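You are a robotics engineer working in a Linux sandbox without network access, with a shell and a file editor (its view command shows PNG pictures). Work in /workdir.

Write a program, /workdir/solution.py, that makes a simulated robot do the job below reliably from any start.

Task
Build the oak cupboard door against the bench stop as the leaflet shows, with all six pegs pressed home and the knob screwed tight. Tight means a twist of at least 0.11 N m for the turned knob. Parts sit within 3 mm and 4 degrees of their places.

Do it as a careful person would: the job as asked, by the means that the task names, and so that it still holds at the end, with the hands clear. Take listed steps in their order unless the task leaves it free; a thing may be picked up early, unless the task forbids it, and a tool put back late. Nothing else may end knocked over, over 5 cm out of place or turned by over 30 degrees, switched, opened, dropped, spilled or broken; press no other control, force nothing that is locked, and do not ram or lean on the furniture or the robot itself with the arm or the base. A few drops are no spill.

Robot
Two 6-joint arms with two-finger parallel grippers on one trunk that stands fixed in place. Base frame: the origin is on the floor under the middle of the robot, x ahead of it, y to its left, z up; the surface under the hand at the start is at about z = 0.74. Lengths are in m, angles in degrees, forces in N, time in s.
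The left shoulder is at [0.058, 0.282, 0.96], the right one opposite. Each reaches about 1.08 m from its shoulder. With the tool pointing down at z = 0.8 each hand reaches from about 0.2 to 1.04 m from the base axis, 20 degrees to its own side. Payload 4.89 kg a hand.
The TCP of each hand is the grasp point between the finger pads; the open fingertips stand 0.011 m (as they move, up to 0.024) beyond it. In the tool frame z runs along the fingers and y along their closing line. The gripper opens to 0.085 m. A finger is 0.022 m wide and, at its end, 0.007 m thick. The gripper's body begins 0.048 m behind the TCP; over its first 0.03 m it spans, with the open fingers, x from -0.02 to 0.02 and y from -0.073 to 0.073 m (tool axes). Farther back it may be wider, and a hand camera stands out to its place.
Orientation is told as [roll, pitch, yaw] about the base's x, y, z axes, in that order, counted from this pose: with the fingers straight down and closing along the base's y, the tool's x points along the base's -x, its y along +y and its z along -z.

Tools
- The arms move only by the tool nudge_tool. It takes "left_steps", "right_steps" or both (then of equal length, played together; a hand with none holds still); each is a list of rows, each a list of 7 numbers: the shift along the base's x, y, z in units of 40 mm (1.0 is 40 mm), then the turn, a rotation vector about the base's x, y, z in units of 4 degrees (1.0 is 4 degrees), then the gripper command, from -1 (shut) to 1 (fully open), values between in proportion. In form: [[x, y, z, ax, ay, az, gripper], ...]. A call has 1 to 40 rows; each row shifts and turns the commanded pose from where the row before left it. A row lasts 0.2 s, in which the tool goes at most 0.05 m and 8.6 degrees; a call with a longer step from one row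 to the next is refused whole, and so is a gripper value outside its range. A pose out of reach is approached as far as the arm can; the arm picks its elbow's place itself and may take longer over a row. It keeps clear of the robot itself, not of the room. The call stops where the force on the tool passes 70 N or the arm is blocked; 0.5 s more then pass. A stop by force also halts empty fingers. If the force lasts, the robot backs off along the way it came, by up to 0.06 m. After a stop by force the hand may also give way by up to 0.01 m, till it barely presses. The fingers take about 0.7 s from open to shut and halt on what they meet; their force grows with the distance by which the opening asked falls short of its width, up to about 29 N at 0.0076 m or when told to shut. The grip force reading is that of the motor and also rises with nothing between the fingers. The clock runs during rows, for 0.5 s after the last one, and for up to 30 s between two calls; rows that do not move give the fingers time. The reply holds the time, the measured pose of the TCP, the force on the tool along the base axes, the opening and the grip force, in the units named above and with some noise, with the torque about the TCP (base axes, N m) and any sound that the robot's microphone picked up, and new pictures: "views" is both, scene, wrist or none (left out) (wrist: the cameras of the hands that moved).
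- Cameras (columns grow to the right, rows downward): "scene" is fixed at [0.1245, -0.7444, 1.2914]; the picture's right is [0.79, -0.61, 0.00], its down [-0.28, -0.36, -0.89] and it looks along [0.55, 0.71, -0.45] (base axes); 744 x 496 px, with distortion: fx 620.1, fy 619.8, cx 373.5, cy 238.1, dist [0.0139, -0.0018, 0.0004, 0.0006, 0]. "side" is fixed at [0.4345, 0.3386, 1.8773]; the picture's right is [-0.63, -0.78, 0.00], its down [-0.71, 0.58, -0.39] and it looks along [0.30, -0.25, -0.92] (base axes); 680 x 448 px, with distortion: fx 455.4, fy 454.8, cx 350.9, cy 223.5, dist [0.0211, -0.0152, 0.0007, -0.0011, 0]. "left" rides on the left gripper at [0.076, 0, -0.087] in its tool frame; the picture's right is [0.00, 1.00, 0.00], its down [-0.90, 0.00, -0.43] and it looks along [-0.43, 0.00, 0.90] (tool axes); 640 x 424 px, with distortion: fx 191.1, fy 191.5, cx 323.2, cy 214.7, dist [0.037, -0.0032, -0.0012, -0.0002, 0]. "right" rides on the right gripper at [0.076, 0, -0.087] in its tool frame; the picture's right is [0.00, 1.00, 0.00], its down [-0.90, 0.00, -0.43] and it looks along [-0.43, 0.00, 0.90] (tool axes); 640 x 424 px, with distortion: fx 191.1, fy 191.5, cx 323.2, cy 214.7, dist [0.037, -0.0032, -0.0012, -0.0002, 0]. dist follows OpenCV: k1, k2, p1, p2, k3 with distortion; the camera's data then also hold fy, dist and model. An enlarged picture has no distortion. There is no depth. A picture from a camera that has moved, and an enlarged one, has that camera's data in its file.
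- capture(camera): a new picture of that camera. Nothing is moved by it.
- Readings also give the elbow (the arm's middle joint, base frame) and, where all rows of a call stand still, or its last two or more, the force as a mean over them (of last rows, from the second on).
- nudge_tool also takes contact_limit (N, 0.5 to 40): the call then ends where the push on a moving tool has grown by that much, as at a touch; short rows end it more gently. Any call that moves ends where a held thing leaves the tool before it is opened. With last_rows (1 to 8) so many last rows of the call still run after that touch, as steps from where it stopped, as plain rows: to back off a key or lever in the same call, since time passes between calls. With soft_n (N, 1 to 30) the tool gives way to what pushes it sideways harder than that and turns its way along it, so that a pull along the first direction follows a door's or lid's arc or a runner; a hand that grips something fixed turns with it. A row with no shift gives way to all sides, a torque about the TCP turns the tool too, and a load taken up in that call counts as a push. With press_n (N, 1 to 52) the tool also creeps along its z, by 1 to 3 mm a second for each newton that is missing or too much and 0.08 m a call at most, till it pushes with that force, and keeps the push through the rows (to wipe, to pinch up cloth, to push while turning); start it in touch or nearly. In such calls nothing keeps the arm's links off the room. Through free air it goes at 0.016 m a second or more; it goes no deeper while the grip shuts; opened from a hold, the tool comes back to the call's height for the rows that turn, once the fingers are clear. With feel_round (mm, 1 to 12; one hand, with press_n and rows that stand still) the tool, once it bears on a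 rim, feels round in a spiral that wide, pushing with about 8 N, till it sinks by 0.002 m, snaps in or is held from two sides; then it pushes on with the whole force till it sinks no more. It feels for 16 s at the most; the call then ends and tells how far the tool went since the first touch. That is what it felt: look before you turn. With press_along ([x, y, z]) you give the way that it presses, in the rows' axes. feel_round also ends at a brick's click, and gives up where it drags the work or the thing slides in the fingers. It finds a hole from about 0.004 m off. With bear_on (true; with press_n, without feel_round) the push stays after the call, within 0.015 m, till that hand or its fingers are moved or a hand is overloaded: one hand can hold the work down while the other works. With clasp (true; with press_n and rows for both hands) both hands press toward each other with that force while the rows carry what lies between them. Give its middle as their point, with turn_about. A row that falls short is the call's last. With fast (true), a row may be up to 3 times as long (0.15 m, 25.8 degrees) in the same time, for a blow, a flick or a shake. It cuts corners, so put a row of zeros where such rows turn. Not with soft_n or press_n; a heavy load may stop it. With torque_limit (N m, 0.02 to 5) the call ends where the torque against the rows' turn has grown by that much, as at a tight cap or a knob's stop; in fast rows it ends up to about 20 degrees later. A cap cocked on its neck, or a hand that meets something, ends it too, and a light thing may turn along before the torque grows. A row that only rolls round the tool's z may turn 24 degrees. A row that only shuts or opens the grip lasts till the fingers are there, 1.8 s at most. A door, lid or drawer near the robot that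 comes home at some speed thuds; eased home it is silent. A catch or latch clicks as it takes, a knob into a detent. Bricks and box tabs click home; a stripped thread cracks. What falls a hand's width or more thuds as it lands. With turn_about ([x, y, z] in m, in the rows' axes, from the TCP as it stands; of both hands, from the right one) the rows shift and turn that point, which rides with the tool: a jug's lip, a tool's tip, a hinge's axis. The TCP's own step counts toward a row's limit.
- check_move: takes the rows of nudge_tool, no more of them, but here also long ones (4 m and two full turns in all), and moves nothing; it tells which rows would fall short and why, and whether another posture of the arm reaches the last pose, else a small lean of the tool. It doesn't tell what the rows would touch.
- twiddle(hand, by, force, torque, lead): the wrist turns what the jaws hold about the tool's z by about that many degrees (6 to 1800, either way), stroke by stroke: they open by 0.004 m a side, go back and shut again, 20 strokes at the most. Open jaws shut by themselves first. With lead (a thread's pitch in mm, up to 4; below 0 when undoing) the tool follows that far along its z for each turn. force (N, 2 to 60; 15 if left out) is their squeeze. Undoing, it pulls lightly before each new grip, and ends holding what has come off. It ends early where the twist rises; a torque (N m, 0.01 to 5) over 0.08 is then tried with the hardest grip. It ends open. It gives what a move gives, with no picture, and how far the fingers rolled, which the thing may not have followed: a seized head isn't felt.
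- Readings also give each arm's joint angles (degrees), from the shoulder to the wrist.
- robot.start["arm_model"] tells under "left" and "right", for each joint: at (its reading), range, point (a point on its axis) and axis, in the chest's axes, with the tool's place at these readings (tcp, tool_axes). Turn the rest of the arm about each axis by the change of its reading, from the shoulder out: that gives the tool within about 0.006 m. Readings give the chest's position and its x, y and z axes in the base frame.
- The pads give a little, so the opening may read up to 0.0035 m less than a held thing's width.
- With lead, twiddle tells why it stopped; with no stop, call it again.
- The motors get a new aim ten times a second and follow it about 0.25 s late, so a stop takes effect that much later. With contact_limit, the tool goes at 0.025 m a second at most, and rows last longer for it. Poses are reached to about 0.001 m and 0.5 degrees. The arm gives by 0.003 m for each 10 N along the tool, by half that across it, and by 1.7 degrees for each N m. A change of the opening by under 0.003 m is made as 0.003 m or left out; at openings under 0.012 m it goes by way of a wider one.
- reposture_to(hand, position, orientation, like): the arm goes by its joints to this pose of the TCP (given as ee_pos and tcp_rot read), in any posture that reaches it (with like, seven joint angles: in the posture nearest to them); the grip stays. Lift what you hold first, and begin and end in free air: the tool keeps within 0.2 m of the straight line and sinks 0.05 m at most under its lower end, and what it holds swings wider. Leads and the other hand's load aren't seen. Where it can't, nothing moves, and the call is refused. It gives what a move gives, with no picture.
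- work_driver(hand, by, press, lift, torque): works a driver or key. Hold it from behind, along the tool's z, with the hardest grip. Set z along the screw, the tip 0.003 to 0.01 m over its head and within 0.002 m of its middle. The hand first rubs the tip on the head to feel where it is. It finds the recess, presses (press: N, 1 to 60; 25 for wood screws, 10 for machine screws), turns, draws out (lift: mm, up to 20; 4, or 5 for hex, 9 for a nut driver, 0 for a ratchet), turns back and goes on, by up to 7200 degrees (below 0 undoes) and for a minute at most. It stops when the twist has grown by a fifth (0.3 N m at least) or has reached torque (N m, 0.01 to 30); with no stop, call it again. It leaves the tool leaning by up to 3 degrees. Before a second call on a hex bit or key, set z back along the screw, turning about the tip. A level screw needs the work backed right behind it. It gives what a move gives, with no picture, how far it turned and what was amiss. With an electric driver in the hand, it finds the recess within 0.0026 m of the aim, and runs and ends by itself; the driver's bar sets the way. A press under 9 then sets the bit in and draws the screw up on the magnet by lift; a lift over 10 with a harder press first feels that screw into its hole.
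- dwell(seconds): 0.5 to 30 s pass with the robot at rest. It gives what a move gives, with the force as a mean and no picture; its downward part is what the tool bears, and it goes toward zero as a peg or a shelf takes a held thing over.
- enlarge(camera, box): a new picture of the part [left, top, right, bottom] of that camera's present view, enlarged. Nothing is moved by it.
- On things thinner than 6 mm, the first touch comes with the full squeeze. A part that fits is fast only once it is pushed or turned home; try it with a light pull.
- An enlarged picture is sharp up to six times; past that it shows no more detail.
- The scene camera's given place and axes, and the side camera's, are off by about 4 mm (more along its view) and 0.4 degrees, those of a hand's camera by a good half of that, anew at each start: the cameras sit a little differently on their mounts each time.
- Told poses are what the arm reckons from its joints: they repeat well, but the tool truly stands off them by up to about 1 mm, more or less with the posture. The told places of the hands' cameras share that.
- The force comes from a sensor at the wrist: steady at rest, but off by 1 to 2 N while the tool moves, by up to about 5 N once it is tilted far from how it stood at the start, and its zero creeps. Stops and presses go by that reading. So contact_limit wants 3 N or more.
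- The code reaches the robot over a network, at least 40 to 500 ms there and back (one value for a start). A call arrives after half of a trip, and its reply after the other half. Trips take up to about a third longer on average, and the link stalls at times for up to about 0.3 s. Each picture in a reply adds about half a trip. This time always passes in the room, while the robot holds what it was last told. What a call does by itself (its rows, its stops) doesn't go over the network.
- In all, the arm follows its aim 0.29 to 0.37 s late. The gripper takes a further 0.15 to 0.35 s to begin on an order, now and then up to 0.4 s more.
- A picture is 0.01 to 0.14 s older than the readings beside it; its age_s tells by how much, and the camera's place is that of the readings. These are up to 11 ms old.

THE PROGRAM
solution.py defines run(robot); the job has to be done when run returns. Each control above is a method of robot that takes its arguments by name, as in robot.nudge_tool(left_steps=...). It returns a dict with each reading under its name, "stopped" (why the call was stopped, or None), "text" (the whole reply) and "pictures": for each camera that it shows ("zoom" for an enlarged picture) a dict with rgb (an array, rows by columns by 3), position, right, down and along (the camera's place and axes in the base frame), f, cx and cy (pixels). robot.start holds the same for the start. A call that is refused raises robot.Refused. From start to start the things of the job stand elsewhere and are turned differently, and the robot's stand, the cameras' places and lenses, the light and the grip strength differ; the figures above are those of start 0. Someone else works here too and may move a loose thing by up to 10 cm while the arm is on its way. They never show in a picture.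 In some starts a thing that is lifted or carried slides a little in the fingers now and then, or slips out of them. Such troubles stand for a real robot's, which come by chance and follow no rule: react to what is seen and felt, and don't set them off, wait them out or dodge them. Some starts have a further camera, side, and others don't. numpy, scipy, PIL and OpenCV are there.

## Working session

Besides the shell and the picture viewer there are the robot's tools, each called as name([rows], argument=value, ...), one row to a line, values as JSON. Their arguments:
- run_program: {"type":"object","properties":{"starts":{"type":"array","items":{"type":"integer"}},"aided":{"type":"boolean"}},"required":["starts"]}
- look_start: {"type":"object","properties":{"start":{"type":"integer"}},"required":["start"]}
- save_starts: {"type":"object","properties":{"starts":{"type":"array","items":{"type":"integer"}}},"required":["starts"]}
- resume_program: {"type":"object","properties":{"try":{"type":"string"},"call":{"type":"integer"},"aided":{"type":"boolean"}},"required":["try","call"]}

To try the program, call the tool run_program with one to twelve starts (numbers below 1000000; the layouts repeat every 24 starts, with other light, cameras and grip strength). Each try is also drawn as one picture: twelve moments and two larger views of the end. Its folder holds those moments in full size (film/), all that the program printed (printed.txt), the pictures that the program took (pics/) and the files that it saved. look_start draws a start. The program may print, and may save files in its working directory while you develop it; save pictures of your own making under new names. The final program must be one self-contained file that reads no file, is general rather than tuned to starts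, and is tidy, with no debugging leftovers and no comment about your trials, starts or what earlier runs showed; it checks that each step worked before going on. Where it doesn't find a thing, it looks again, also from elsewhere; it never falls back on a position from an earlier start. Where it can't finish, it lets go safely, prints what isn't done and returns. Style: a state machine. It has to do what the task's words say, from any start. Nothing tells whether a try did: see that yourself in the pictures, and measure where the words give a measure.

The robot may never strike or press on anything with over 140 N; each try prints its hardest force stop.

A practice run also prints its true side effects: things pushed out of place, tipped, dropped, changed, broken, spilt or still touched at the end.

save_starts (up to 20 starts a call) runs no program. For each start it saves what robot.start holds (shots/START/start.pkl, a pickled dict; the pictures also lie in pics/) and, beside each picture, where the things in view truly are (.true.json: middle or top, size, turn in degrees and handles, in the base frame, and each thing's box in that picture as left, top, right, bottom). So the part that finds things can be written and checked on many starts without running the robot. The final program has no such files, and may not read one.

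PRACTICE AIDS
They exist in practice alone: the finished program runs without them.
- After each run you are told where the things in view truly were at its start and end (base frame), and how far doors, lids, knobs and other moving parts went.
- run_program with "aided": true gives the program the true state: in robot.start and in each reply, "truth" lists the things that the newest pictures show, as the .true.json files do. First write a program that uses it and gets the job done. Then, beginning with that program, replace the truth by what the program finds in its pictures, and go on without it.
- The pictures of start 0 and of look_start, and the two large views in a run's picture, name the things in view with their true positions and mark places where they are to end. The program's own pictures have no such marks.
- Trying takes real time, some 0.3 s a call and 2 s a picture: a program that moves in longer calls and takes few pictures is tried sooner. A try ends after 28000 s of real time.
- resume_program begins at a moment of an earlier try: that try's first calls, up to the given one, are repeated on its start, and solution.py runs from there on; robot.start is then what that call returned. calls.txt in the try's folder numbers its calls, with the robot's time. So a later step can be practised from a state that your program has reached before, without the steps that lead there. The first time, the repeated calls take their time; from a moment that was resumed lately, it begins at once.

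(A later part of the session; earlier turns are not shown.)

```bash
cd /workdir/dev; cat d_scene.py
```

```text
# ------------------------------------------------------------------ the bench and what lies on it
CELL, GRID_START = 0.002, np.array([0.28, -0.85])
GRID = GRID_START + CELL * np.dstack(np.mgrid[:470, :850])


def cells(points):
    """Where the points fall in a map of the bench, as pixels."""
    return ((points[..., :2] - GRID_START) / CELL)[..., ::-1]


def places(pixels):
    return GRID_START + CELL * np.asarray(pixels, float)[..., ::-1]


class Part:
    """A piece of the kit. A rail also knows which of its sides (1 left, -1 right) have a groove."""

    def __init__(self, kind, pose, shape=None):
        self.kind, self.pose, self.shape = kind, pose, shape or SHAPES[kind]
        self.fitted, self.grooves = False, {}

    @property
    def centre(self):
        return self.pose[:3, 3]

    @property
    def points(self):
        return apply(self.pose, self.shape.points)

    @property
    def blocks(self):
        return [Block(self.pose, low, high) for low, high in self.shape.boxes]

    def distance(self, other):
        return min(block.distance(other.points).min() for block in self.blocks)

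    @property
    def askew(self):
        """Whether it is an oak part that does not lie flat on the bench."""
        return isinstance(self.shape, Oak) and (self.shape is not SHAPES[self.kind]
                                                or self.pose[2, 2] < 0.999 or self.centre[2] > BENCH + 0.003)

    @property
    def shown(self):
        """Its shape as a camera sees it: a standing peg has its stem in a hole."""
        return PEG_HEAD if self.kind == "peg" and self.pose[2, 0] < -0.9 else self.shape

    @property
    def freedom(self):
        """The ways in which a closer look may correct its pose."""
        return ANY_WAY if self.askew else LEVEL


class Scene:
    """What is known of the bench. The door's frame lies in the middle of the hinge stile's
    mortise face, with its x towards the stop."""

    def __init__(self):
        self.parts = []
        self.hinge = self.stop = self.bench = self.sheet = self.sheet_wide = None

    @property
    def door(self):
        return self.hinge.pose @ flat(0, -WIDTH / 2, 90, 0)

    def on_door(self, x, y, yaw=0.0):
        return self.door @ flat(x, y, yaw, 0)

    def in_door(self, pose):
        """The x, y and yaw of a pose in the door's frame."""
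        local = inverse(self.door) @ pose
        return local[0, 3], local[1, 3], yaw_of(local)

    def loose(self, *kinds):
        return [p for p in self.parts if not p.fitted and p.kind in (kinds or KIT.keys() - {"rack"})]

    def fitted(self, kind):
        return [p for p in self.parts if p.fitted and p.kind == kind]

    def missing(self):
        return collections.Counter(KIT) - collections.Counter(p.kind for p in self.parts)

    def tenon_places(self):
        """The y of each fitted rail's free tenon, in the door's frame."""
        tips = [apply(inverse(self.door) @ rail.pose, [(-0.075, 0, 0), (0.075, 0, 0)]) for rail in self.fitted("rail")]
        return [min(pair.tolist())[1] for pair in tips]

    def uncovered(self, part):
        """An oak part's shape, less the edges that lie inside other parts."""
        shape = copy.copy(part.shape)
        points = apply(part.pose, shape.edges.points)
        shape.edges = shape.edges.where(np.min([b.distance(points) for b in self.blocks(part)], 0) > -0.001)
        return shape

    def refit(self, views):
        """Measures the hinge stile, which takes the whole door along, and the rails, which can swing."""
        fit = Fit(views, self.hinge.shape, self.hinge.pose, 0.004)
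        if fit.share() > 0.35:
            change = fit.pose @ inverse(self.hinge.pose)
            for part in self.parts:
                if part.fitted:
                    part.pose = change @ part.pose
        for rail in self.fitted("rail") if len(self.fitted("stile")) == 1 else ():
            fit = Fit(views, self.uncovered(rail), rail.pose, 0.003, (0.001, 0.002, 0, 0, 0, 2))
            if fit.share() > 0.35:
                rail.pose = fit.pose

    @property
    def stop_blocks(self):
        if self.stop is None:
            return []
        return [Block(self.stop, (x, y, 0), (0.058, y + wide, 0.017))
                for x, y, wide in ((WIDTH, -0.168, 0.336), (0.003, -0.168, 0.022), (0.003, 0.146, 0.022))]

    @property
    def leaflet(self):
        return Block(self.sheet, (0, -self.sheet_wide / 2, 0), (0.15, self.sheet_wide / 2, SHEET_HIGH))

    def blocks(self, *without):
        return self.stop_blocks + [b for p in self.parts if p not in without for b in p.blocks]

    def heights(self, *without):
        """A map of how high things stand over the bench."""
        heights = np.zeros(GRID.shape[:2], np.float32)
        for corners in sorted((b.corners for b in self.blocks(*without)), key=lambda c: c[:, 2].max()):
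            paint(heights, cells(corners), corners[:, 2].max() - BENCH)
        return heights

    def from_edge(self, points):
        """How far the points lie inside the bench's edge."""
        return -(points[..., :2] @ self.bench[:, :2].T + self.bench[:, 2]).max(-1)

    def behind_leaflet(self, eye, points):
        local, eye = apply(inverse(self.sheet), points), apply(inverse(self.sheet), eye)
        share = -eye[0] / np.maximum(local[..., :1] - eye[0], 1e-6)
        crossing = eye + share * (local - eye)
        return ((local[..., 0] > -0.004) & (np.abs(crossing[..., 1]) < self.sheet_wide / 2 + 0.008)
                & (crossing[..., 2] < SHEET_HIGH))


class Survey:
    """Pictures of the whole bench, and the search for the parts in them."""

    def __init__(self, scene, views):
        self.scene, self.views = scene, views
        self.chance = np.random.default_rng()

    def find_fixtures(self):
        """Learns the bench's colour and outline, and where the leaflet stands."""
        probes = cloud((0.55, -0.5, BENCH), (0.9, 0.5, BENCH), 0.01)[None]
        for hand in {view.hand for view in self.views}:
            seen = [(view, view.project(probes)) for view in self.views if view.hand is hand]
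            hand.bench_tint = np.median(np.concatenate([sample(v.tint, p)[v.inside(p)] for v, p in seen]), 0)
            hand.bench_light = np.median(np.concatenate([sample(v.rgb, p)[v.inside(p)] for v, p in seen])[:, 1])
        self.scene.sheet = None
        bench = self.blobs(self.mosaic([v.materials["bench"] for v in self.views], BENCH) > 0.5, 7)
        if not bench:
            raise Trouble("the bench was not seen")
        self.scene.bench = ConvexHull(bench[0]).equations
        paper = self.mosaic([v.materials["paper"] for v in self.views], BENCH) > 0.5
        sheet = self.blobs(paper & (self.scene.from_edge(GRID) > 0), 1)
        if not sheet:
            raise Trouble("the leaflet was not seen")
        corners = cv2.approxPolyDP(cv2.convexHull(sheet[0].astype(np.float32)), 0.006, True)[:, 0]
        start, end = max(zip(corners, np.roll(corners, -1, 0)), key=lambda side: side[0][1] - side[1][1])
        self.scene.sheet_wide = max(float(length(end - start)), 0.41)
        self.scene.sheet = (flat(*(start + end) / 2, bearing(end - start) + 90)
                            @ frame(axes=turn((0, SHEET_LEAN, 0))))

    def sees(self, view, points):
        """The points' pixels, and a weight that favours a steep and free line of sight."""
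        pixels = view.project(points)
        weight = view.inside(pixels) * unit(view.eye - points)[..., 2] ** 4
        if self.scene.sheet is not None:
            weight[weight > 0] *= ~self.scene.behind_leaflet(view.eye, points[weight > 0])
        return pixels, weight

    def mosaic(self, images, z):
        """A map of the images' mean, for things at the height z."""
        points = np.dstack([GRID, np.full(GRID.shape[:2], z)])
        total, weights = 0.0, 1e-9
        for view, image in zip(self.views, images):
            band = np.abs(GRID[0, :, 1] - view.eye[1]) < 0.45
            pixels, weight = np.zeros(GRID.shape), np.zeros(GRID.shape[:2])
            pixels[:, band], weight[:, band] = self.sees(view, points[:, band])
            total, weights = total + weight * sample(image, pixels), weights + weight
        return total / weights

    @staticmethod
    def blobs(mask, least_width):
        """The places of each patch of a map, the largest first."""
        mask = cv2.morphologyEx(mask.astype(np.uint8), cv2.MORPH_OPEN, np.ones((least_width,) * 2, np.uint8))
        count, labels, stats, _ = cv2.connectedComponentsWithStats(mask, connectivity=4)
        order = sorted(range(1, count), key=lambda k: -stats[k, cv2.CC_STAT_AREA])
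        return [GRID[labels == k] for k in order if stats[k, cv2.CC_STAT_AREA] >= 20]

    def unexplained(self, view, material):
        """The view's mask of a material, less the parts that are known already."""
        mask = view.materials[material].copy()
        for part in self.scene.parts:
            if part.shape.material == material:
                for block in part.blocks:
                    block.half += 0.002
                    paint(mask, view.project(block.corners), 0)
        return mask

    def leftovers(self, material):
        z, level, width = (TOP, 0.5, 5) if material == "oak" else (BENCH + 0.011, 0.35, 2)
        layer = self.mosaic([self.unexplained(view, material) for view in self.views], z)
        return self.blobs((layer > level) & (self.scene.from_edge(GRID) > 0), width)

    def views_of(self, point):
        weights = [self.sees(view, point[None])[1][0] * view.inside(view.project(point), 12) for view in self.views]
        return [self.views[k] for k in np.argsort(weights)[::-1][:4] if weights[k] > 0]

    def colour_share(self, part, masks):
        """How much of the part's middle lies on the masks."""
        core = apply(part.pose, part.shown.core)[None]
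        shares = [sample(masks(view), view.project(core)).mean() for view in self.views_of(part.centre)]
        return np.mean(shares) if shares else 0.0

    def weigh(self, part, reach=0.006, spread=None):
        """Moves a guessed part onto the pictures; tells how well it matches, from 0 to 1."""
        views, material = self.views_of(part.centre), part.shape.material
        if not views or self.colour_share(part, lambda view: view.materials[material]) < 0.3:
            return 0.0
        fit = Fit(views, part.shown, part.pose, reach, spread or part.freedom)
        part.pose = fit.pose
        if any(other.kind == part.kind and length(other.centre - part.centre) < 0.011 for other in self.scene.parts):
            return 0.0
        if material == "walnut":
            return min(fit.share(), self.colour_share(part, lambda view: self.unexplained(view, material)))
        return 0.6 * fit.share("left", "right") + 0.25 * fit.share("front", "back") + 0.15 * max(
            fit.share("hole"), fit.share("front", "back") * (part.kind != "stile"))

    def accept(self, guesses, least=0.6, **options):
        """Adds the best of the guessed parts to the scene, if it matches well enough."""
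        scored = [(self.weigh(p, **options), p) for p in guesses if self.scene.missing()[p.kind]]
        score, best = max(scored, key=lambda pair: pair[0], default=(0, None))
        if score >= least:
            self.scene.parts.append(best)
        return score >= least

    def guesses(self, blob, material):
        """Parts that might lie squarely where the patch is."""
        middle, size, yaw = cv2.minAreaRect(blob.astype(np.float32))
        yaw += 90 * (size[1] > size[0])
        if material == "oak":
            for kind in ("stile", "rack", "rail", "board"):
                shape = SHAPES[kind]
                if (shape.body - 0.02 < max(size) < np.ptp(shape.points[:, 0]) + 0.02
                        and abs(min(size) - shape.width) < 0.014):
                    yield from (Part(kind, flat(*middle, yaw + flip)) for flip in (0, 180)[:1 + (kind == "stile")])
        else:
            yield Part("knob", upright((*middle, BENCH + SHAPES["knob"].foot)))
            for way in (yaw, yaw + 180):
                yield Part("peg", flat(*(middle - 0.008 * heading(way)[:2]), way, BENCH + SHAPES["peg"].width / 2))

    def hunt(self, kind, shape, seeds):
        """Guesses for a part that lies any way on top of the known things, by a narrowing random search."""
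        heights = cv2.erode(self.scene.heights(), np.ones((2, 2), np.uint8))
        rim = shape.rim.where(slice(None, None, len(shape.rim.points) // 36))
        views = self.views_of(np.array([*seeds.mean(0), TOP]))[:3]
        images = [np.log(view.red + 10) if shape.material == "oak" else view.redness / 300 for view in views]
        size = np.ptp(shape.points[:, 0])
        scatter = np.array([0.003, 0.003, 0.4 / size, 0.3 / size, 7 * (shape.material == "oak")])

        def posed(tries):
            axes = Rotation.from_euler("ZYX", tries[:, 2:], degrees=True).as_matrix()
            origins = np.c_[tries[:, :2], np.zeros(len(tries))]
            body = origins[:, None] + shape.points[::3] @ axes.transpose(0, 2, 1)
            origins[:, 2] = BENCH + (sample(heights, cells(body)) - body[..., 2]).max(1)
            return origins, axes

        def scores(tries, gap):
            (origins, axes), total = posed(tries), np.zeros(len(tries))
            inner, outer = (origins[:, None] + (rim.points + k * gap * rim.normals) @ axes.transpose(0, 2, 1)
                            for k in (-1, 1))
            for view, image in zip(views, images):
                within, beyond = view.project(inner), view.project(outer)
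                step = np.clip(sample(image, within) - sample(image, beyond), -0.1, 0.25)
                total += (step * sample(view.materials[shape.material], within)).mean(1)
            return total

        count = 30000
        tries = np.c_[self.chance.choice(seeds, count) + self.chance.normal(0, size / 8, (count, 2)),
                      self.chance.uniform(-180, 180, count),
                      self.chance.normal(0, (min(1.1 / size, 18), 2 * scatter[4]), (count, 2))
                      * (self.chance.random((count, 2)) < 0.5)]
        for share in (1, 0.7, 0.5, 0.35, 0.25, 0.15, 0.1):
            best = tries[np.argsort(-scores(tries, max(min(0.006, size / 10) * share, 0.0012)))[:int(300 * share)]]
            tries = np.r_[best, self.chance.choice(best, 4000) + self.chance.normal(0, share * scatter, (4000, 5))]
        return [Part(kind, frame(origin, axes), shape) for origin, axes in zip(*posed(best[::10]))]

    def search(self, kind, lost_at):
        """Looks for a part that leans on others or lies on top of them."""
        regions = self.leftovers(SHAPES[kind].material)[:4]
        if lost_at is not None and SHAPES[kind].material == "oak":
            near = (length(GRID - lost_at[:2]) < 0.1) & (self.scene.heights() > 0)
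            regions += [GRID[near]] * 3 if near.any() else []
        for seeds in regions:
            guesses = [guess for shape in (SHAPES[kind], ON_EDGE.get(kind)) if shape
                       for guess in self.hunt(kind, shape, seeds)]
            if kind == "knob":
                guesses += [Part(kind, frame((*seeds.mean(0), BENCH + z), turn((0, pitch, 0))))
                            for z, pitch in ((-SHAPES[kind].crown, -90), (THICK + SHAPES[kind].foot, 90))]
            if self.accept(guesses, 0.58, reach=0.003, spread=ANY_WAY):
                return True
        return False

    def find_parts(self, material, earlier):
        """Finds the parts that lie squarely on the bench, or where they were before."""
        for blob in self.leftovers(material):
            self.accept(self.guesses(blob, material))
        for part in earlier:
            if part.shape.material == material:
                self.accept([part], reach=0.003)

    def find_stiles(self):
        """A first search, before the cameras are calibrated; the hinge stile is the farther one."""
        self.scene.parts = []
        for blob in self.leftovers("oak"):
            self.scene.parts += [guess for guess in self.guesses(blob, "oak") if guess.kind == "stile"][:1]
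        if len(self.scene.parts) != 2:
            raise Trouble("the two stiles were not found")
        hinge = max(self.scene.parts, key=lambda part: part.centre[0])
        hinge.pose, hinge.fitted = flat(*hinge.centre[:2], wrap(yaw_of(hinge.pose) + 90, 180) - 90), True
        self.scene.hinge = hinge

    def find_all(self, lost_at):
        """Replaces the scene's loose parts by those that the pictures show."""
        scene = self.scene
        earlier = [p for p in scene.parts if not p.fitted]
        scene.parts = [p for p in scene.parts if p.fitted]
        scene.refit(self.views_of(apply(scene.door, (-0.04, 0, THICK))))
        self.find_parts("oak", earlier)
        for rack in scene.loose("rack"):
            for u, v in RACK_HOLES:
                self.accept([Part("peg", upright(apply(rack.pose, (u, v, 0.032))))], reach=0.002)
        self.find_parts("walnut", earlier)
        for kind, count in scene.missing().items():
            for _ in range(count):
                self.search(kind, lost_at)
        for rail, old in itertools.product(scene.loose("rail"), earlier):
            if old.kind == "rail" and length(old.centre - rail.centre) < 0.005 and not rail.askew:
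                same_way = rail.pose[:3, 0] @ old.pose[:3, 0]
                if abs(same_way) > 0.99:
                    rail.grooves = {side * round(same_way): seen for side, seen in old.grooves.items()}
```

```bash
cd /workdir/dev; cat off.py t1.py why.sh tr.sh mk.sh ed.py devlog.py
```

```text
# offline helpers: from off import * gives the solution's names, load(run, dump), view(run, n, hands)
import pickle,glob,sys,time,os
_src=''.join(open(f'/workdir/dev/{n}.py').read() for n in 'a_base b_view c_arm d_scene e_plan f_skills g_job'.split())
open('/tmp/offsol.py','w').write(_src)
exec(compile(_src,'/tmp/offsol.py','exec'))
class FH:
    def __init__(s,name,d=None):
        s.name=name; s.offset=np.zeros(3); s.mount=np.zeros(6); s.gap=0.085
        if d is not None: s.mount,s.offset,s.bench_tint,s.bench_light=d[:4]
def rundir(run):
    return sorted(glob.glob(f'/workdir/runs/{run}*'))[-1] if not os.path.isdir(f'/workdir/runs/{run}') else f'/workdir/runs/{run}'
def view(run,n,H):
    p=pickle.load(open(f'{rundir(run)}/v{n:04d}.pkl','rb')); v=View.__new__(View)
    v.rgb=cv2.imdecode(p['png'],1); v.f,v.centre,v.told,v.told_tool,v.gap,v.hand=p['f'],p['centre'],p['told'],p['told_tool'],p['gap'],H[p['hand']]; v.n=n
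    return v
def load(run,name='end'):
    d=pickle.load(open(f'{rundir(run)}/{name}.pkl','rb')); sc=Scene()
    H={n:FH(n,x) for n,x in d['hands'].items()}
    for kind,pose,fitted,grooves,shp in d['parts']:
        p=Part(kind,pose,ON_EDGE[kind] if shp else None); p.fitted,p.grooves=fitted,grooves; sc.parts.append(p)
    st=[p for p in sc.parts if p.kind=='stile' and p.fitted]
    sc.hinge=max(st,key=lambda p:p.centre[0]) if st else None
    sc.stop,sc.bench,sc.sheet,sc.sheet_wide=d['stop'],d['bench'],d['sheet'],d['sheet_wide']
    return sc,H,d
def survey(run,name='end'):
    sc,H,d=load(run,name); return Survey(sc,[view(run,n,H) for n in d['views']]),H,d
def show(p):
    return f'({p[0,3]*1000:.1f} {p[1,3]*1000:.1f} {(p[2,3]-BENCH)*1000:.1f} y{yaw_of(p):.1f} p{-math.degrees(math.asin(np.clip(p[2,0],-1,1))):.0f} r{math.degrees(math.asin(np.clip(p[2,1],-1,1))):.0f})'
def crop(v,centre,half=0.035,size=260,parts=(),img=None,gain=1.0):
    c=v.project(np.array(centre)); r=v.f*half/length(v.eye-centre); k=size/(2*r)
    M=np.array([[k,0,size/2-k*c[0]],[0,k,size/2-k*c[1]]])
    src=v.rgb[...,::-1] if img is None else cv2.cvtColor(np.clip(img,0,255).astype(np.uint8),cv2.COLOR_GRAY2BGR)
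    out=cv2.warpAffine(np.clip(src*gain,0,255).astype(np.uint8),M,(size,size),flags=cv2.INTER_CUBIC)
    for p in parts:
        o=p.shape.outline(apply(inverse(p.pose),v.eye))
        for q in v.project(apply(p.pose,o.points))@M[:,:2].T+M[:,2]:
            cv2.circle(out,tuple(np.round(q).astype(int)),0,(0,255,0),1)
    cv2.putText(out,str(v.n),(3,12),0,0.4,(255,255,0)); return out
def sheet(name,tiles,cols):
    tiles=list(tiles); tiles+=[np.zeros_like(tiles[0])]*(-len(tiles)%cols)
    cv2.imwrite(name,np.vstack([np.hstack(tiles[i:i+cols]) for i in range(0,len(tiles),cols)]))
class KinRobot:
    class Refused(Exception): pass
def kin_hands():
    r={'chest position':[0,0,0.96]}
    for n,s in(('left',1),('right',-1)):
        r.update({n+'_ee_pos':[0.5,0.55*s,0.95],n+'_tcp_rot':[0,0,0],n+'_finger_gap':0.085,n+'_joint angles':[0]*7,n+'_wrist_force':[0,0,0]})
    return [Hand(KinRobot(),r,n) for n in('left','right')]
def plot(sc,name='/tmp/a.png',extra=(),box=(0.35,1.25,-0.7,0.7),k=700):
    im=np.full((int((box[1]-box[0])*k),int((box[3]-box[2])*k),3),60,np.uint8)
    px=lambda p:np.stack([(box[3]-p[...,1])*k,(box[1]-p[...,0])*k],-1)
    g=GRID[::2,::2]; 
    for q in px(g[np.abs(sc.from_edge(g))<0.002]): cv2.circle(im,tuple(q.astype(int)),0,(200,200,200))
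    paint(im,px(sc.leaflet.corners),(90,90,110)); paint(im,px(apply(sc.sheet,cloud((0,-sc.sheet_wide/2,0),(0.002,sc.sheet_wide/2,SHEET_HIGH),9))),(230,230,230))
    for b in sc.stop_blocks: paint(im,px(b.corners),(80,90,130))
    for p in sorted(sc.parts,key=lambda p:p.points[:,2].max()):
        for b in p.blocks: paint(im,px(b.corners),(40,60,200) if p.shape.material=='walnut' else (90,190,230) if not p.fitted else (60,140,170))
    for pts in extra:
        for q in px(pts): cv2.circle(im,tuple(q.astype(int)),0,(0,255,0))
    if name: cv2.imwrite(name,im)
    return im
from off import *
T=[]
for run,n in(('027_start4',6),('027_start6',6)):
    sc,H,d=load(run); P=Planner(sc,kin_hands()); p=sc.loose('peg')[0]; print(show(p.pose),show(sc.sheet),sc.sheet_wide)
    bl=sc.blocks(p); h=P.hands[0]
    for pose,w,c in turned_grips(p):
        a=h.aim_for(pose); s=h.slack(a); r=P.room(h,a,w+0.006,bl)
        if s>-0.02 and r>-0.012: print(np.round(a.angles),f'w{w:.3f} slack {s:.3f} {h.slack(a.raised(0.055)):.3f} room {r:.4f} {P.room(h,a.raised(HOVER),w+0.006,bl):.4f}')
    S,_,_=survey(run); v=S.views_of(p.centre)[0]; T+=[cv2.resize(plot(sc,None,box=(0.55,1.25,0,0.7)),(400,400)),crop(v,p.centre,0.1,400,gain=1.3)]
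sheet('/tmp/a.png',T,4)
#!/bin/bash
# usage: why.sh run [lines before] : context of each trouble
W=${W:-210} ./tr.sh $1 | grep -v 'STATE\|^>> found' | grep -v 'door is built' | grep -B${2:-7} '>> !!' | grep -v '^#[0-9]* L n[0-9]* d[^>]*>[^>]*R n' | sed 's/^>> //'
#!/bin/bash
# usage: tr.sh rundir [from] [to]
grep -v ' enlarge ' /workdir/runs/$1/trace.txt | sed -e 's/nudge_tool //; s/{} //; s/ || stopped in row.*(\([0-9.]*s\))/ (\1)/; s/STOP stopped in row \([0-9]*\) ([a-z]* hand): the force on the tool changed by as much as was asked; the commanded pose now lies on the row.s line, as far along as the tool got/TOUCH/; s/, /,/g; s/ T\[[^]]*\]//; s/ ([0-9.]*s)$//; s/.contact_limit.: /cl/' | awk -v a=${2:-0} -v b=${3:-99999} '/^#/{n=substr($1,2)+0} n>=a&&n<=b' | cut -c1-${W:-260}
#!/bin/bash
# usage: mk.sh [final | extra-python-line]
cd /workdir/dev
cat a_base.py b_view.py c_arm.py d_scene.py e_plan.py f_skills.py g_job.py > /tmp/sol.py
if [ "$1" != final ]; then cat devlog.py >> /tmp/sol.py; echo "$1" >> /tmp/sol.py; fi
python3 -m py_compile /tmp/sol.py && cp /tmp/sol.py ../solution.py && wc -l ../solution.py
def edit(p,*pairs):
    p='/workdir/dev/'+p; s=open(p).read()
    for a,b in zip(pairs[::2],pairs[1::2]):
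        assert s.count(a)==1,(s.count(a),a)
        s=s.replace(a,b)
    open(p,'w').write(s)
def between(p,a,b):
    s=open('/workdir/dev/'+p).read(); i=s.index(a); return s[i:s.index(b,i)] if b else s[i:]

# ---- dev only
import pickle as _pk, time as _tm, traceback as _tb, os as _os
class _Logged:
    def __init__(s, robot):
        s._r = robot; s.start = robot.start; s.Refused = robot.Refused; s.n = 0; s.f = open('trace.txt', 'w'); s.t0 = _tm.time()
    def __getattr__(s, name):
        fn = getattr(s._r, name)
        def call(**kw):
            t = _tm.time(); r = fn(**kw); s.n += 1
            o = {k: v for k, v in kw.items() if not k.endswith('_steps') and k != 'views'}
            line = f'#{s.n} {name} {o}'
            for h in ('left', 'right'):
                if h + '_steps' in kw or kw.get('hand') == h:
                    if h + '_steps' in kw:
                        a = np.array(kw[h + '_steps']); line += f' {h[0].upper()} n{len(a)} d{np.round(a[:, :3].sum(0) * 40, 1).tolist()} g{a[-1, 6]:.2f}'
                    line += f" -> {r[h + '_ee_pos']} {r[h + '_tcp_rot']} F{r[h + '_wrist_force']} T{r[h + '_ft_torque']} gap {r[h + '_finger_gap']}"
            if 'time' in r: line += f" t={r['time']}"
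            if r.get('stopped'): line += f" STOP {r['stopped']}"
            extra = [l for l in r['text'].split('\n') if not l.startswith(('time', 'left_', 'right_', 'chest', 'left joints', 'right joints', 'stopped in row')) and 'times; it has' not in l]
            if extra: line += ' || ' + ' / '.join(extra)
            s.f.write(line + f' ({_tm.time() - t:.1f}s)\n'); s.f.flush()
            return r
        return call
_run = run
_print = print
_L = [None]
def log(*a):
    _L[0].f.write('>> ' + ' '.join(str(x) for x in a) + '\n'); _L[0].f.flush()
def _show(p):
    return f'({p[0,3]*1000:.1f} {p[1,3]*1000:.1f} {(p[2,3]-BENCH)*1000:.1f} y{yaw_of(p):.1f} p{-math.degrees(math.asin(np.clip(p[2,0],-1,1))):.0f} r{math.degrees(math.asin(np.clip(p[2,1],-1,1))):.0f})'
def _hooks(job_box):
    global print
    def print(*a):
        _print(*a); log('!!', *a)
    enlarge = Hand.enlarge
    def enl(h, part):
        v = enlarge(h, part); v.n = _L[0].n
        _pk.dump(dict(png=cv2.imencode('.jpg', v.rgb, [cv2.IMWRITE_JPEG_QUALITY, 98, cv2.IMWRITE_JPEG_SAMPLING_FACTOR, cv2.IMWRITE_JPEG_SAMPLING_FACTOR_444])[1], f=v.f, centre=v.centre, told=v.told, told_tool=v.told_tool, gap=v.gap, hand=h.name), open(f'v{v.n:04d}.pkl', 'wb'))
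        return v
    Hand.enlarge = enl
    init = Fit.__init__; fits = []; quiet = [False]
    def fit(s, views, shape, pose, *a, **k):
        init(s, views, shape, pose, *a, **k)
        if not quiet[0]:
            kind = next((n for D in (SHAPES, IN_HAND, {'peg': PEG_HEAD}) for n, sh in D.items() if sh.points is shape.points), 'edge')
            fits.append((tuple(v.n for v in views), kind, pose, s.pose))
            log('fit', kind, 'v', views[0].n, _show(s.pose), 'd', np.round((s.pose - pose)[:3, 3] * 1000, 1).tolist(), ' '.join(f'{n[0]}{s.share(n):.2f}' for n in np.unique(s.names)))
    Fit.__init__ = fit
    find_all = Survey.find_all; weigh = Survey.weigh; accept = Survey.accept; sc = []
    def wg(s, part, *a, **k):
        quiet[0] = True
        r = weigh(s, part, *a, **k); quiet[0] = False; part.score = r; return r
    Survey.weigh = wg
    def fa(s, lost):
        job_box[0].dump(f's{s.views[0].n:04d}'); t = _tm.time(); find_all(s, lost)
        log('found', f'{_tm.time()-t:.1f}s', ' '.join(f'{p.kind}{_show(p.pose)}{getattr(p,"score",0):.2f}' for p in s.scene.parts if not p.fitted), 'missing', dict(s.scene.missing()))
    Survey.find_all = fa
    def dump(job, name):
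        sc = job.scene; shp = lambda p: None if p.shape is SHAPES[p.kind] else 'edge'
        _pk.dump(dict(parts=[(p.kind, p.pose, p.fitted, p.grooves, shp(p)) for p in sc.parts], stop=sc.stop, bench=sc.bench, sheet=sc.sheet, sheet_wide=sc.sheet_wide, lost_at=job.lost_at, step=job.step.name,
                      views=[v.n for v in job.pictures.views] if job.pictures else [], fits=fits,
                      hands={h.name: (h.mount, h.offset, h.bench_tint, h.bench_light, h.opening) for h in job.planner.hands}), open(name + '.pkl', 'wb'))
    Job.dump = dump
    for st in State:
        name = st.name.lower()
        if hasattr(Job, name):
            def wrapped(job, fn=getattr(Job, name), name=name):
                job_box[0] = job
                log('STATE', name, f'real {_tm.time() - _L[0].t0:.0f}')
                if job.scene.stop is not None: job.dump(f'j{_L[0].n:04d}')
                if name == globals().get('STOP_AT') or (name == 'rails' and globals().get('STOP_AT') == 'grooves' and all(len(r.grooves) == 2 for r in job.scene.loose('rail'))): return State.DONE
                return fn(job)
            setattr(Job, name, wrapped)
    for name in ('reach', 'lay', 'stand_peg', 'start_knob'):
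        def wr(s, x, *a, fn=getattr(Hands, name), name=name):
            g = x if name == 'reach' else x.grip
            log(name, g.part.kind, g.hand.name, _show(g.part.pose), 'aim', np.round(g.aim.angles).tolist(), f'gap {g.gap:.3f} cost {x.cost:.2f}', '' if name == 'reach' else f'to {_show(x.goal)} {np.round(x.aim.angles).tolist()}')
            return fn(s, x, *a)
        setattr(Hands, name, wr)
    sg = Eyes.sees_groove
    def sgr(s, rail, side):
        r = sg(s, rail, side); log('groove', _show(rail.pose), side, r); return r
    Eyes.sees_groove = sgr
def run(robot):
    _L[0] = _Logged(robot); box = [None]; _hooks(box)
    try:
        _run(_L[0])
    except Exception:
        log(_tb.format_exc()); raise
    finally:
        log(f'END real {_tm.time() - _L[0].t0:.0f}')
        if box[0]: box[0].dump('end')
```

```bash
cd /workdir/dev; for s in 3 4 5 6 7 8; do echo "== $s"; cat ../runs/027_start$s/printed.txt | cut -c1-200 | head -30; done
```

```text
== 3
The door is built.
== 4
the closing stile on the rails: the stile is not where it was
the pegs in the closing stile: no hand gets at the peg
the pegs in the closing stile: no hand gets at the peg
the pegs in the closing stile: no hand gets at the peg
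the pegs in the closing stile: no hand gets at the peg
the pegs in the closing stile: no hand gets at the peg
the pegs in the closing stile: no hand gets at the peg
the pegs in the closing stile: no hand gets at the peg
the pegs in the closing stile: no hand gets at the peg
the pegs in the closing stile: no hand gets at the peg
Not done: the pegs in the closing stile; the knob screwed tight; the door against the stop
== 5
the rails in the hinge stile: the rail is not where it was
the pegs in the hinge stile: the peg has moved
The door is built.
== 6
calibrating the cameras: the left camera could not be calibrated
the pegs in the closing stile: stopped in row 6 (left hand): the held thing left the tool; the commanded pose is now the measured one
the pegs in the closing stile: no hand gets at the peg
the pegs in the closing stile: no hand gets at the peg
the pegs in the closing stile: no hand gets at the peg
the pegs in the closing stile: no hand gets at the peg
the pegs in the closing stile: no hand gets at the peg
the pegs in the closing stile: no hand gets at the peg
the pegs in the closing stile: no hand gets at the peg
the pegs in the closing stile: no hand gets at the peg
Not done: the pegs in the closing stile; the knob screwed tight; the door against the stop
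== 7
The door is built.
== 8
the knob screwed tight: the knob has not caught its thread
the knob screwed tight: the knob has slid in the fingers
the knob screwed tight: the stile is not where it was
Looking again for: knob
the knob screwed tight: the stile is not where it was
the knob screwed tight: the stile is not where it was
the knob screwed tight: the knob has slid in the fingers
the knob screwed tight: the stile is not where it was
the knob screwed tight: the stile is not where it was
the knob screwed tight: the stile is not where it was
Not done: the knob screwed tight; the door against the stop
```

```bash
cd /workdir/dev; W=230 ./tr.sh 027_start6 0 75 | grep -v STATE | tail -45
```

```text
#1 L n11 d[-4.5,-251.9,-36.5] g1.00 -> [0.5996,0.1399,0.9997] [0.0,0.0,0.0] F[0.1,0.5,0.6] gap 0.0852 R n11 d[60.7,-298.1,-58.6] g1.00 -> [0.6004,-0.4503,0.9998] [0.1,0.0,-0.1] F[-0.5,0.0,0.2] T[0.01,-0.06,0.01] gap 0.0852 t=3.1
#4 L n7 d[170.1,0.0,0.1] g1.00 -> [0.77,0.1402,0.9999] [0.0,0.0,0.0] F[0.6,0.1,-0.2] gap 0.0852 R n7 d[169.9,0.1,0.1] g1.00 -> [0.77,-0.45,0.9997] [0.1,0.0,-0.1] F[-0.7,-0.1,-0.4] T[0.01,-0.12,-0.01] gap 0.0852 t=6.3
#7 L n6 d[120.0,-0.1,40.0] g1.00 -> [0.8897,0.1402,1.0398] [-0.1,-11.8,-0.1] F[0.1,0.1,0.3] gap 0.0852 R n6 d[120.0,0.0,40.1] g1.00 -> [0.8902,-0.4504,1.04] [0.0,-11.8,-0.1] F[-0.2,0.2,-0.6] T[-0.07,-0.03,-0.02] gap 0.0852 t=9.4
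#10 L n11 d[0.1,309.9,0.1] g1.00 -> [0.8895,0.4498,1.0397] [-0.1,-11.9,-0.1] F[1.0,0.0,1.1] gap 0.0852 R n11 d[-0.1,310.1,0.0] g1.00 -> [0.89,-0.1398,1.0404] [0.0,-11.8,-0.1] F[-0.4,0.4,-0.2] T[-0.1,-0.07,-0.02] gap 0.0852 t=13.5
#13 L n6 d[-119.8,0.1,-39.9] g1.00 -> [0.7698,0.4498,1.0003] [-0.1,-0.2,-0.1] F[0.5,-0.1,0.2] gap 0.0852 R n6 d[-120.0,-0.1,-40.1] g1.00 -> [0.7697,-0.1399,0.9999] [-0.1,-0.3,-0.1] F[0.0,0.3,0.1] T[-0.03,0.01,0.01] gap 0.0852 t=16
#16 L n7 d[-169.9,0.1,-0.1] g1.00 -> [0.5998,0.4496,1.0006] [-0.1,-0.3,-0.1] F[0.6,0.2,-0.2] gap 0.0852 R n7 d[-169.9,-0.0,0.0] g1.00 -> [0.5998,-0.1401,1.0] [0.1,0.0,0.4] F[-0.1,0.2,0.1] T[-0.02,0.0,0.0] gap 0.0852 t=19.9
#19 L n13 d[-99.9,100.1,-50.2] g1.00 -> [0.5002,0.5496,0.9497] [0.2,0.0,0.3] F[0.5,-0.1,-0.2] gap 0.0852 R n13 d[-99.9,-410.0,-50.0] g1.00 -> [0.4999,-0.5501,0.9498] [-0.2,0.0,0.0] F[-0.1,0.2,0.3] T[-0.03,0.0,-0.01] gap 0.0852 t=2
#20 L n28 d[-80.7,-442.3,-126.9] g1.00 -> [0.4183,0.1081,0.8223] [0.0,0.0,-175.4] F[0.6,0.4,0.0] gap 0.0852 t=32.2
#22 L n8 d[44.1,3.1,56.3] g1.00 -> [0.462,0.111,0.8788] [-0.1,25.1,-175.6] F[1.6,-0.3,0.7] gap 0.0852 t=35.3
#24 L n17 d[29.9,36.3,-56.0] g1.00 -> [0.493,0.1472,0.8227] [0.1,0.3,-85.7] F[0.2,0.0,0.2] gap 0.0852 t=40.1
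#26 L n8 d[0.3,-6.1,56.1] g1.00 -> [0.4938,0.1412,0.8791] [0.2,25.1,-85.6] F[0.8,0.6,0.0] gap 0.0852 t=43.1
#28 L n11 d[-3.3,40.8,-14.8] g1.00 -> [0.4904,0.182,0.8639] [0.0,-20.1,-85.7] F[0.9,0.1,-0.4] gap 0.0852 t=46.8
#30 L n17 d[80.8,-62.9,-41.1] g1.00 -> [0.5712,0.1197,0.8232] [0.1,0.2,4.2] F[0.3,0.1,0.1] gap 0.0852 t=51.6
#32 L n8 d[-43.9,-3.5,56.0] g1.00 -> [0.5278,0.1157,0.8801] [-0.1,24.8,4.1] F[-1.1,0.3,-1.6] gap 0.0852 t=54.6
#34 L n17 d[-29.7,-36.3,-56.4] g1.00 -> [0.4976,0.0801,0.823] [-0.1,0.0,94.3] F[0.7,0.2,-0.1] gap 0.0852 t=59.4
#36 L n8 d[-0.4,5.9,56.0] g1.00 -> [0.4972,0.0857,0.8795] [0.1,25.0,94.4] F[0.5,0.0,-0.6] gap 0.0852 t=62.4
#38 L n11 d[3.1,-40.9,-15.0] g1.00 -> [0.5006,0.0443,0.8643] [-0.2,-20.1,94.5] F[0.5,0.8,0.1] gap 0.0852 t=66.0
>> fit stile v 21 (499.7 113.4 1.0 y94.5 p-0 r0) d [-0.1,-0.1,0.0] b0.00 f0.00 h0.15 l0.02 r0.00
>> fit stile v 21 (505.2 114.5 0.7 y-85.9 p-0 r0) d [-0.1,0.3,0.0] b0.00 f0.00 h0.08 l0.00 r0.02
>> !! calibrating the cameras: the left camera could not be calibrated
#40 L n17 d[-0.4,505.5,85.7] g1.00 -> [0.5001,0.5495,0.9496] [0.0,0.1,-0.1] F[1.0,0.0,-0.4] gap 0.0852 t=71.5
#41 L n13 d[100.0,-409.8,50.1] g1.00 -> [0.6,0.1396,0.9998] [0.0,0.1,-0.1] F[0.1,0.7,-0.1] gap 0.0852 R n13 d[100.0,100.0,50.1] g1.00 -> [0.6002,-0.4498,1.0003] [-0.2,0.0,-0.1] F[-0.2,0.1,-0.5] T[-0.04,-0.03,-0.02] gap 0.0852 t=75
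#44 L n7 d[170.0,0.1,0.1] g1.00 -> [0.7701,0.14,0.9992] [0.0,0.1,-0.1] F[-0.2,0.0,-0.4] gap 0.0852 R n7 d[169.9,-0.1,-0.1] g1.00 -> [0.7699,-0.4493,1.0] [0.0,0.0,0.0] F[-0.3,0.1,-0.1] T[-0.02,-0.03,-0.01] gap 0.0852 t=78.3
#47 L n6 d[120.0,0.0,40.3] g1.00 -> [0.89,0.1401,1.0396] [0.0,-11.9,-0.1] F[0.7,0.1,0.3] gap 0.0852 R n6 d[120.0,-0.2,40.0] g1.00 -> [0.8899,-0.4499,1.0404] [0.1,-12.1,-0.1] F[-0.5,0.3,-0.9] T[-0.09,-0.1,-0.02] gap 0.0852 t=81.5
#50 L n11 d[0.0,310.0,0.1] g1.00 -> [0.8904,0.4495,1.04] [0.0,-11.9,-0.1] F[1.2,-0.1,0.8] gap 0.0852 R n11 d[0.0,310.0,-0.1] g1.00 -> [0.8897,-0.1404,1.0398] [0.1,-12.1,-0.1] F[-0.4,0.3,-0.6] T[-0.07,-0.07,-0.02] gap 0.0852 t=85.6
#53 L n6 d[-120.1,0.2,-40.0] g1.00 -> [0.7697,0.4499,0.9996] [0.2,-0.3,-0.2] F[0.4,0.8,0.3] gap 0.0852 R n6 d[-119.9,0.1,-39.9] g1.00 -> [0.7701,-0.14,1.0004] [-0.1,0.1,0.2] F[0.2,-0.3,0.0] T[0.06,0.02,-0.01] gap 0.0852 t=88.6
#56 L n7 d[-169.9,0.0,0.1] g1.00 -> [0.6008,0.4496,0.9999] [-0.2,0.0,0.3] F[0.5,0.4,0.0] gap 0.0852 R n7 d[-170.0,0.0,-0.1] g1.00 -> [0.5997,-0.1402,0.9999] [-0.1,0.1,0.2] F[-0.1,-0.4,0.3] T[0.06,-0.01,-0.02] gap 0.0852 t=91.9
#59 L n13 d[-100.3,100.1,-50.0] g1.00 -> [0.5003,0.5496,0.9503] [-0.2,0.0,0.3] F[0.3,-0.7,0.3] gap 0.0852 R n13 d[-99.9,-409.9,-50.0] g1.00 -> [0.5002,-0.5504,0.9505] [-0.1,0.1,0.2] F[-0.3,0.4,-0.4] T[-0.06,-0.04,-0.01] gap 0.0852
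#60 L n28 d[-92.4,-489.1,-127.1] g1.00 -> [0.4073,0.0597,0.8231] [0.1,0.0,-176.1] F[0.1,1.0,-0.2] gap 0.0852 t=104.1
#62 L n8 d[43.9,3.5,56.0] g1.00 -> [0.4503,0.0631,0.8793] [0.0,25.1,-175.9] F[1.3,-0.5,1.5] gap 0.0852 t=107.1
#64 L n17 d[30.0,36.5,-56.1] g1.00 -> [0.4809,0.0994,0.8236] [0.0,-0.3,-85.9] F[0.1,0.0,-0.3] gap 0.0852 t=112.0
#66 L n8 d[0.5,-5.9,55.8] g1.00 -> [0.482,0.0932,0.8796] [0.2,24.9,-85.8] F[0.0,0.5,-0.1] gap 0.0852 t=115.0
#68 L n10 d[-3.1,41.1,-15.0] g1.00 -> [0.4781,0.1341,0.8636] [0.0,-19.8,-85.8] F[0.5,-0.5,0.0] gap 0.0852 t=118.4
#70 L n17 d[80.9,-63.0,-41.0] g1.00 -> [0.5589,0.0709,0.8228] [0.1,0.3,4.0] F[0.2,0.6,0.3] gap 0.0852 t=123.3
#72 L n8 d[-43.6,-2.9,56.1] g1.00 -> [0.5152,0.0684,0.8803] [0.0,24.7,3.9] F[-1.3,0.4,-1.7] gap 0.0852 t=126.3
#74 L n17 d[-29.5,-36.2,-56.5] g1.00 -> [0.485,0.032,0.8232] [-0.1,0.0,94.1] F[0.1,0.3,-0.3] gap 0.0852 t=131.1
```

```bash
cd /workdir/dev; W=200 ./why.sh 027_start5 4; echo; W=200 ./why.sh 027_start4 4 | head -12; grep -h '>> found' ../runs/027_start5/trace.txt | cut -c1-900
```

```text
lay rail left (571.8 325.0 0.0 y21.2 p-0 r0) aim [21.0,0.0,0.0] gap 0.051 cost 0.23 to (649.5 48.5 0.0 y0.1 p-0 r0) [0.0,0.0,0.0]
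reach rail left (571.8 325.0 0.0 y21.2 p-0 r0) aim [21.0,0.0,0.0] gap 0.051 cost 0.08 
#94 L n14 d[-178.2,326.3,-64.0] g0.20 -> [0.5715,0.3249,0.809] [0.1,-0.3,21.0] F[0.0,0.4,0.4] gap 0.0512 t=167.6
fit rail v 95 (571.8 325.0 0.0 y21.2 p-0 r0) d [0.0,0.0,0.0] b0.00 h0.00 l0.00 r0.00
!! the rails in the hinge stile: the rail is not where it was
--
stand_peg peg left (697.6 279.4 32.0 y26.7 p90 r0) aim [0.0,0.0,0.0] gap 0.024 cost 0.23 to (774.9 48.0 36.0 y20.0 p90 r0) [-7.0,0.0,-0.0]
reach peg left (697.6 279.4 32.0 y26.7 p90 r0) aim [0.0,0.0,0.0] gap 0.024 cost 0.11 
#152 L n9 d[-52.7,181.0,-36.9] g-0.43 -> [0.6975,0.2796,0.8366] [0.1,-0.1,0.0] F[0.7,-0.4,0.5] gap 0.0244 t=259.5
fit peg v 153 (697.4 279.7 32.0 y38.0 p90 r0) d [-0.2,0.3,0.0] h0.87
!! the pegs in the hinge stile: the peg has moved

lay stile right (599.9 49.7 0.0 y89.9 p-0 r0) aim [90.0,0.0,0.0] gap 0.051 cost 0.10 to (681.5 51.6 0.0 y90.1 p-0 r0) [90.0,0.0,0.0]
reach stile right (599.9 49.7 0.0 y89.9 p-0 r0) aim [90.0,0.0,0.0] gap 0.051 cost 0.05 
#336 R n17 d[-85.2,9.1,-63.7] g0.20 -> [0.5985,0.0851,0.8099] [0.1,-0.2,89.9] F[0.2,-0.3,-0.1] gap 0.0512 t=679.6 || stops so far: 1,the hardest at 70 N
fit stile v 337 (599.9 49.7 0.0 y89.9 p-0 r0) d [0.0,0.0,0.0] h0.00 l0.00 r0.00
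!! the closing stile on the rails: the stile is not where it was
--
#422 L n11 d[-2.9,-17.7,41.0] g-1.00 -> [0.7246,0.1763,0.8282] [0.1,-0.1,-99.8] F[0.3,0.4,0.3] gap 0.0 t=833.2 || stops so far: 1,the hardest at 70 N
#423 {cl4} L n2 d[-0.1,-0.0,-34.8] g-1.00 -> [0.7253,0.1761,0.8078] [0.0,-0.1,-99.8] F[0.1,-0.2,0.5] gap 0.0 t=835.1 TOUCH || stops so far: 1,the hardest at 70 N
#424 {'press_n': 38,'press_along': [0,0,-1]} L n15 d[0.0,0.0,0.0] g-1.00 -> [0.7257,0.1761,0.8014] [0.5,-0.1,-99.8] F[-6.8,1.4,38.4] gap 0.0 t=838.8 || heard: snap / stops so far: 1,the hardest at 70 
#425 L n3 d[-1.3,0.1,34.4] g-1.00 -> [0.7233,0.1759,0.818] [-0.5,0.1,-100.3] F[-0.2,-0.1,0.2] gap 0.0 t=840.4 || stops so far: 1,the hardest at 70 N
!! the pegs in the closing stile: no hand gets at the peg
--
>> found 1.5s stile(481.5 88.2 0.0 y90.6 p-0 r0)0.98 rack(725.3 320.5 0.0 y80.7 p-0 r0)1.00 rail(571.8 325.0 0.0 y21.2 p-0 r0)0.98 rail(638.6 23.2 0.0 y67.5 p-0 r0)0.95 rail(578.4 503.3 0.0 y54.2 p-0 r0)1.00 board(582.0 -328.6 0.0 y97.2 p-0 r0)0.74 board(707.2 -241.9 0.0 y96.1 p-0 r0)0.81 board(590.0 -494.1 0.0 y79.3 p-0 r0)1.00 board(598.7 -184.3 0.0 y109.8 p-0 r0)0.94 board(519.8 -195.9 0.0 y86.2 p-0 r0)0.99 board(819.7 -372.7 0.0 y150.3 p-0 r0)0.91 peg(697.5 279.6 32.0 y-20.8 p90 r0)0.93 peg(746.4 317.0 32.0 y-21.6 p90 r0)1.00 peg(704.8 323.9 32.0 y25.0 p90 r0)0.99 knob(864.1 -158.3 20.0 y-2.4 p90 r0)0.91 peg(824.9 296.6 6.6 y-170.9 p-0 r0)0.91 peg(691.7 438.4 6.6 y23.7 p-0 r0)0.82 peg(772.1 437.8 6.6 y-128.3 p-0 r0)0.81 missing {}
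>> found 1.8s stile(481.5 88.0 0.0 y90.6 p-0 r0)0.97 rack(725.3 320.0 0.0 y80.7 p-0 r0)1.00 rail(583.8 402.8 0.0 y22.7 p-0 r0)1.00 rail(578.3 503.2 0.0 y54.2 p-0 r0)1.00 board(582.0 -329.6 0.0 y97.1 p-0 r0)0.86 board(707.1 -241.7 0.0 y96.2 p-0 r0)0.84 board(589.9 -494.0 0.0 y79.3 p-0 r0)1.00 board(819.7 -372.8 0.0 y150.4 p-0 r0)0.94 board(519.7 -195.8 0.0 y86.1 p-0 r0)0.99 board(598.5 -184.2 0.0 y109.8 p-0 r0)0.94 peg(697.6 279.4 32.0 y26.7 p90 r0)0.95 peg(746.2 316.8 32.0 y-26.7 p90 r0)0.96 peg(704.8 323.8 32.0 y26.2 p90 r0)0.97 knob(864.2 -158.5 20.0 y1.1 p90 r0)0.94 peg(824.9 296.5 6.6 y-170.8 p-0 r0)0.91 peg(772.2 437.3 6.6 y-126.8 p-0 r0)0.81 peg(691.8 438.3 6.6 y24.0 p-0 r0)0.84 missing {}
>> found 1.6s stile(481.4 88.0 0.0 y90.6 p-0 r0)0.99 rack(725.3 319.9 0.0 y80.7 p-0 r0)0.89 board(581.8 -328.6 0.0 y97.2 p-0 r0)0.73 board(519.6 -196.1 0.0 y86.2 p-0 r0)1.00 board(707.2 -242.0 0.0 y96.3 p-0 r0)0.84 board(589.9 -494.0 0.0 y79.3 p-0 r0)1.00 board(819.8 -372.9 0.0 y150.4 p-0 r0)0.88 board(598.6 -184.3 0.0 y109.8 p-0 r0)0.92 peg(697.6 279.5 32.0 y27.0 p90 r0)0.95 peg(746.5 317.0 32.0 y-21.5 p90 r0)1.00 peg(704.8 323.8 32.0 y25.0 p90 r0)0.98 knob(864.2 -158.3 20.0 y16.1 p90 r0)0.89 peg(825.1 296.7 6.6 y-170.8 p-0 r0)0.94 peg(772.3 437.5 6.6 y-126.8 p-0 r0)0.78 peg(692.1 438.3 6.6 y23.7 p-0 r0)0.89 missing {}
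```

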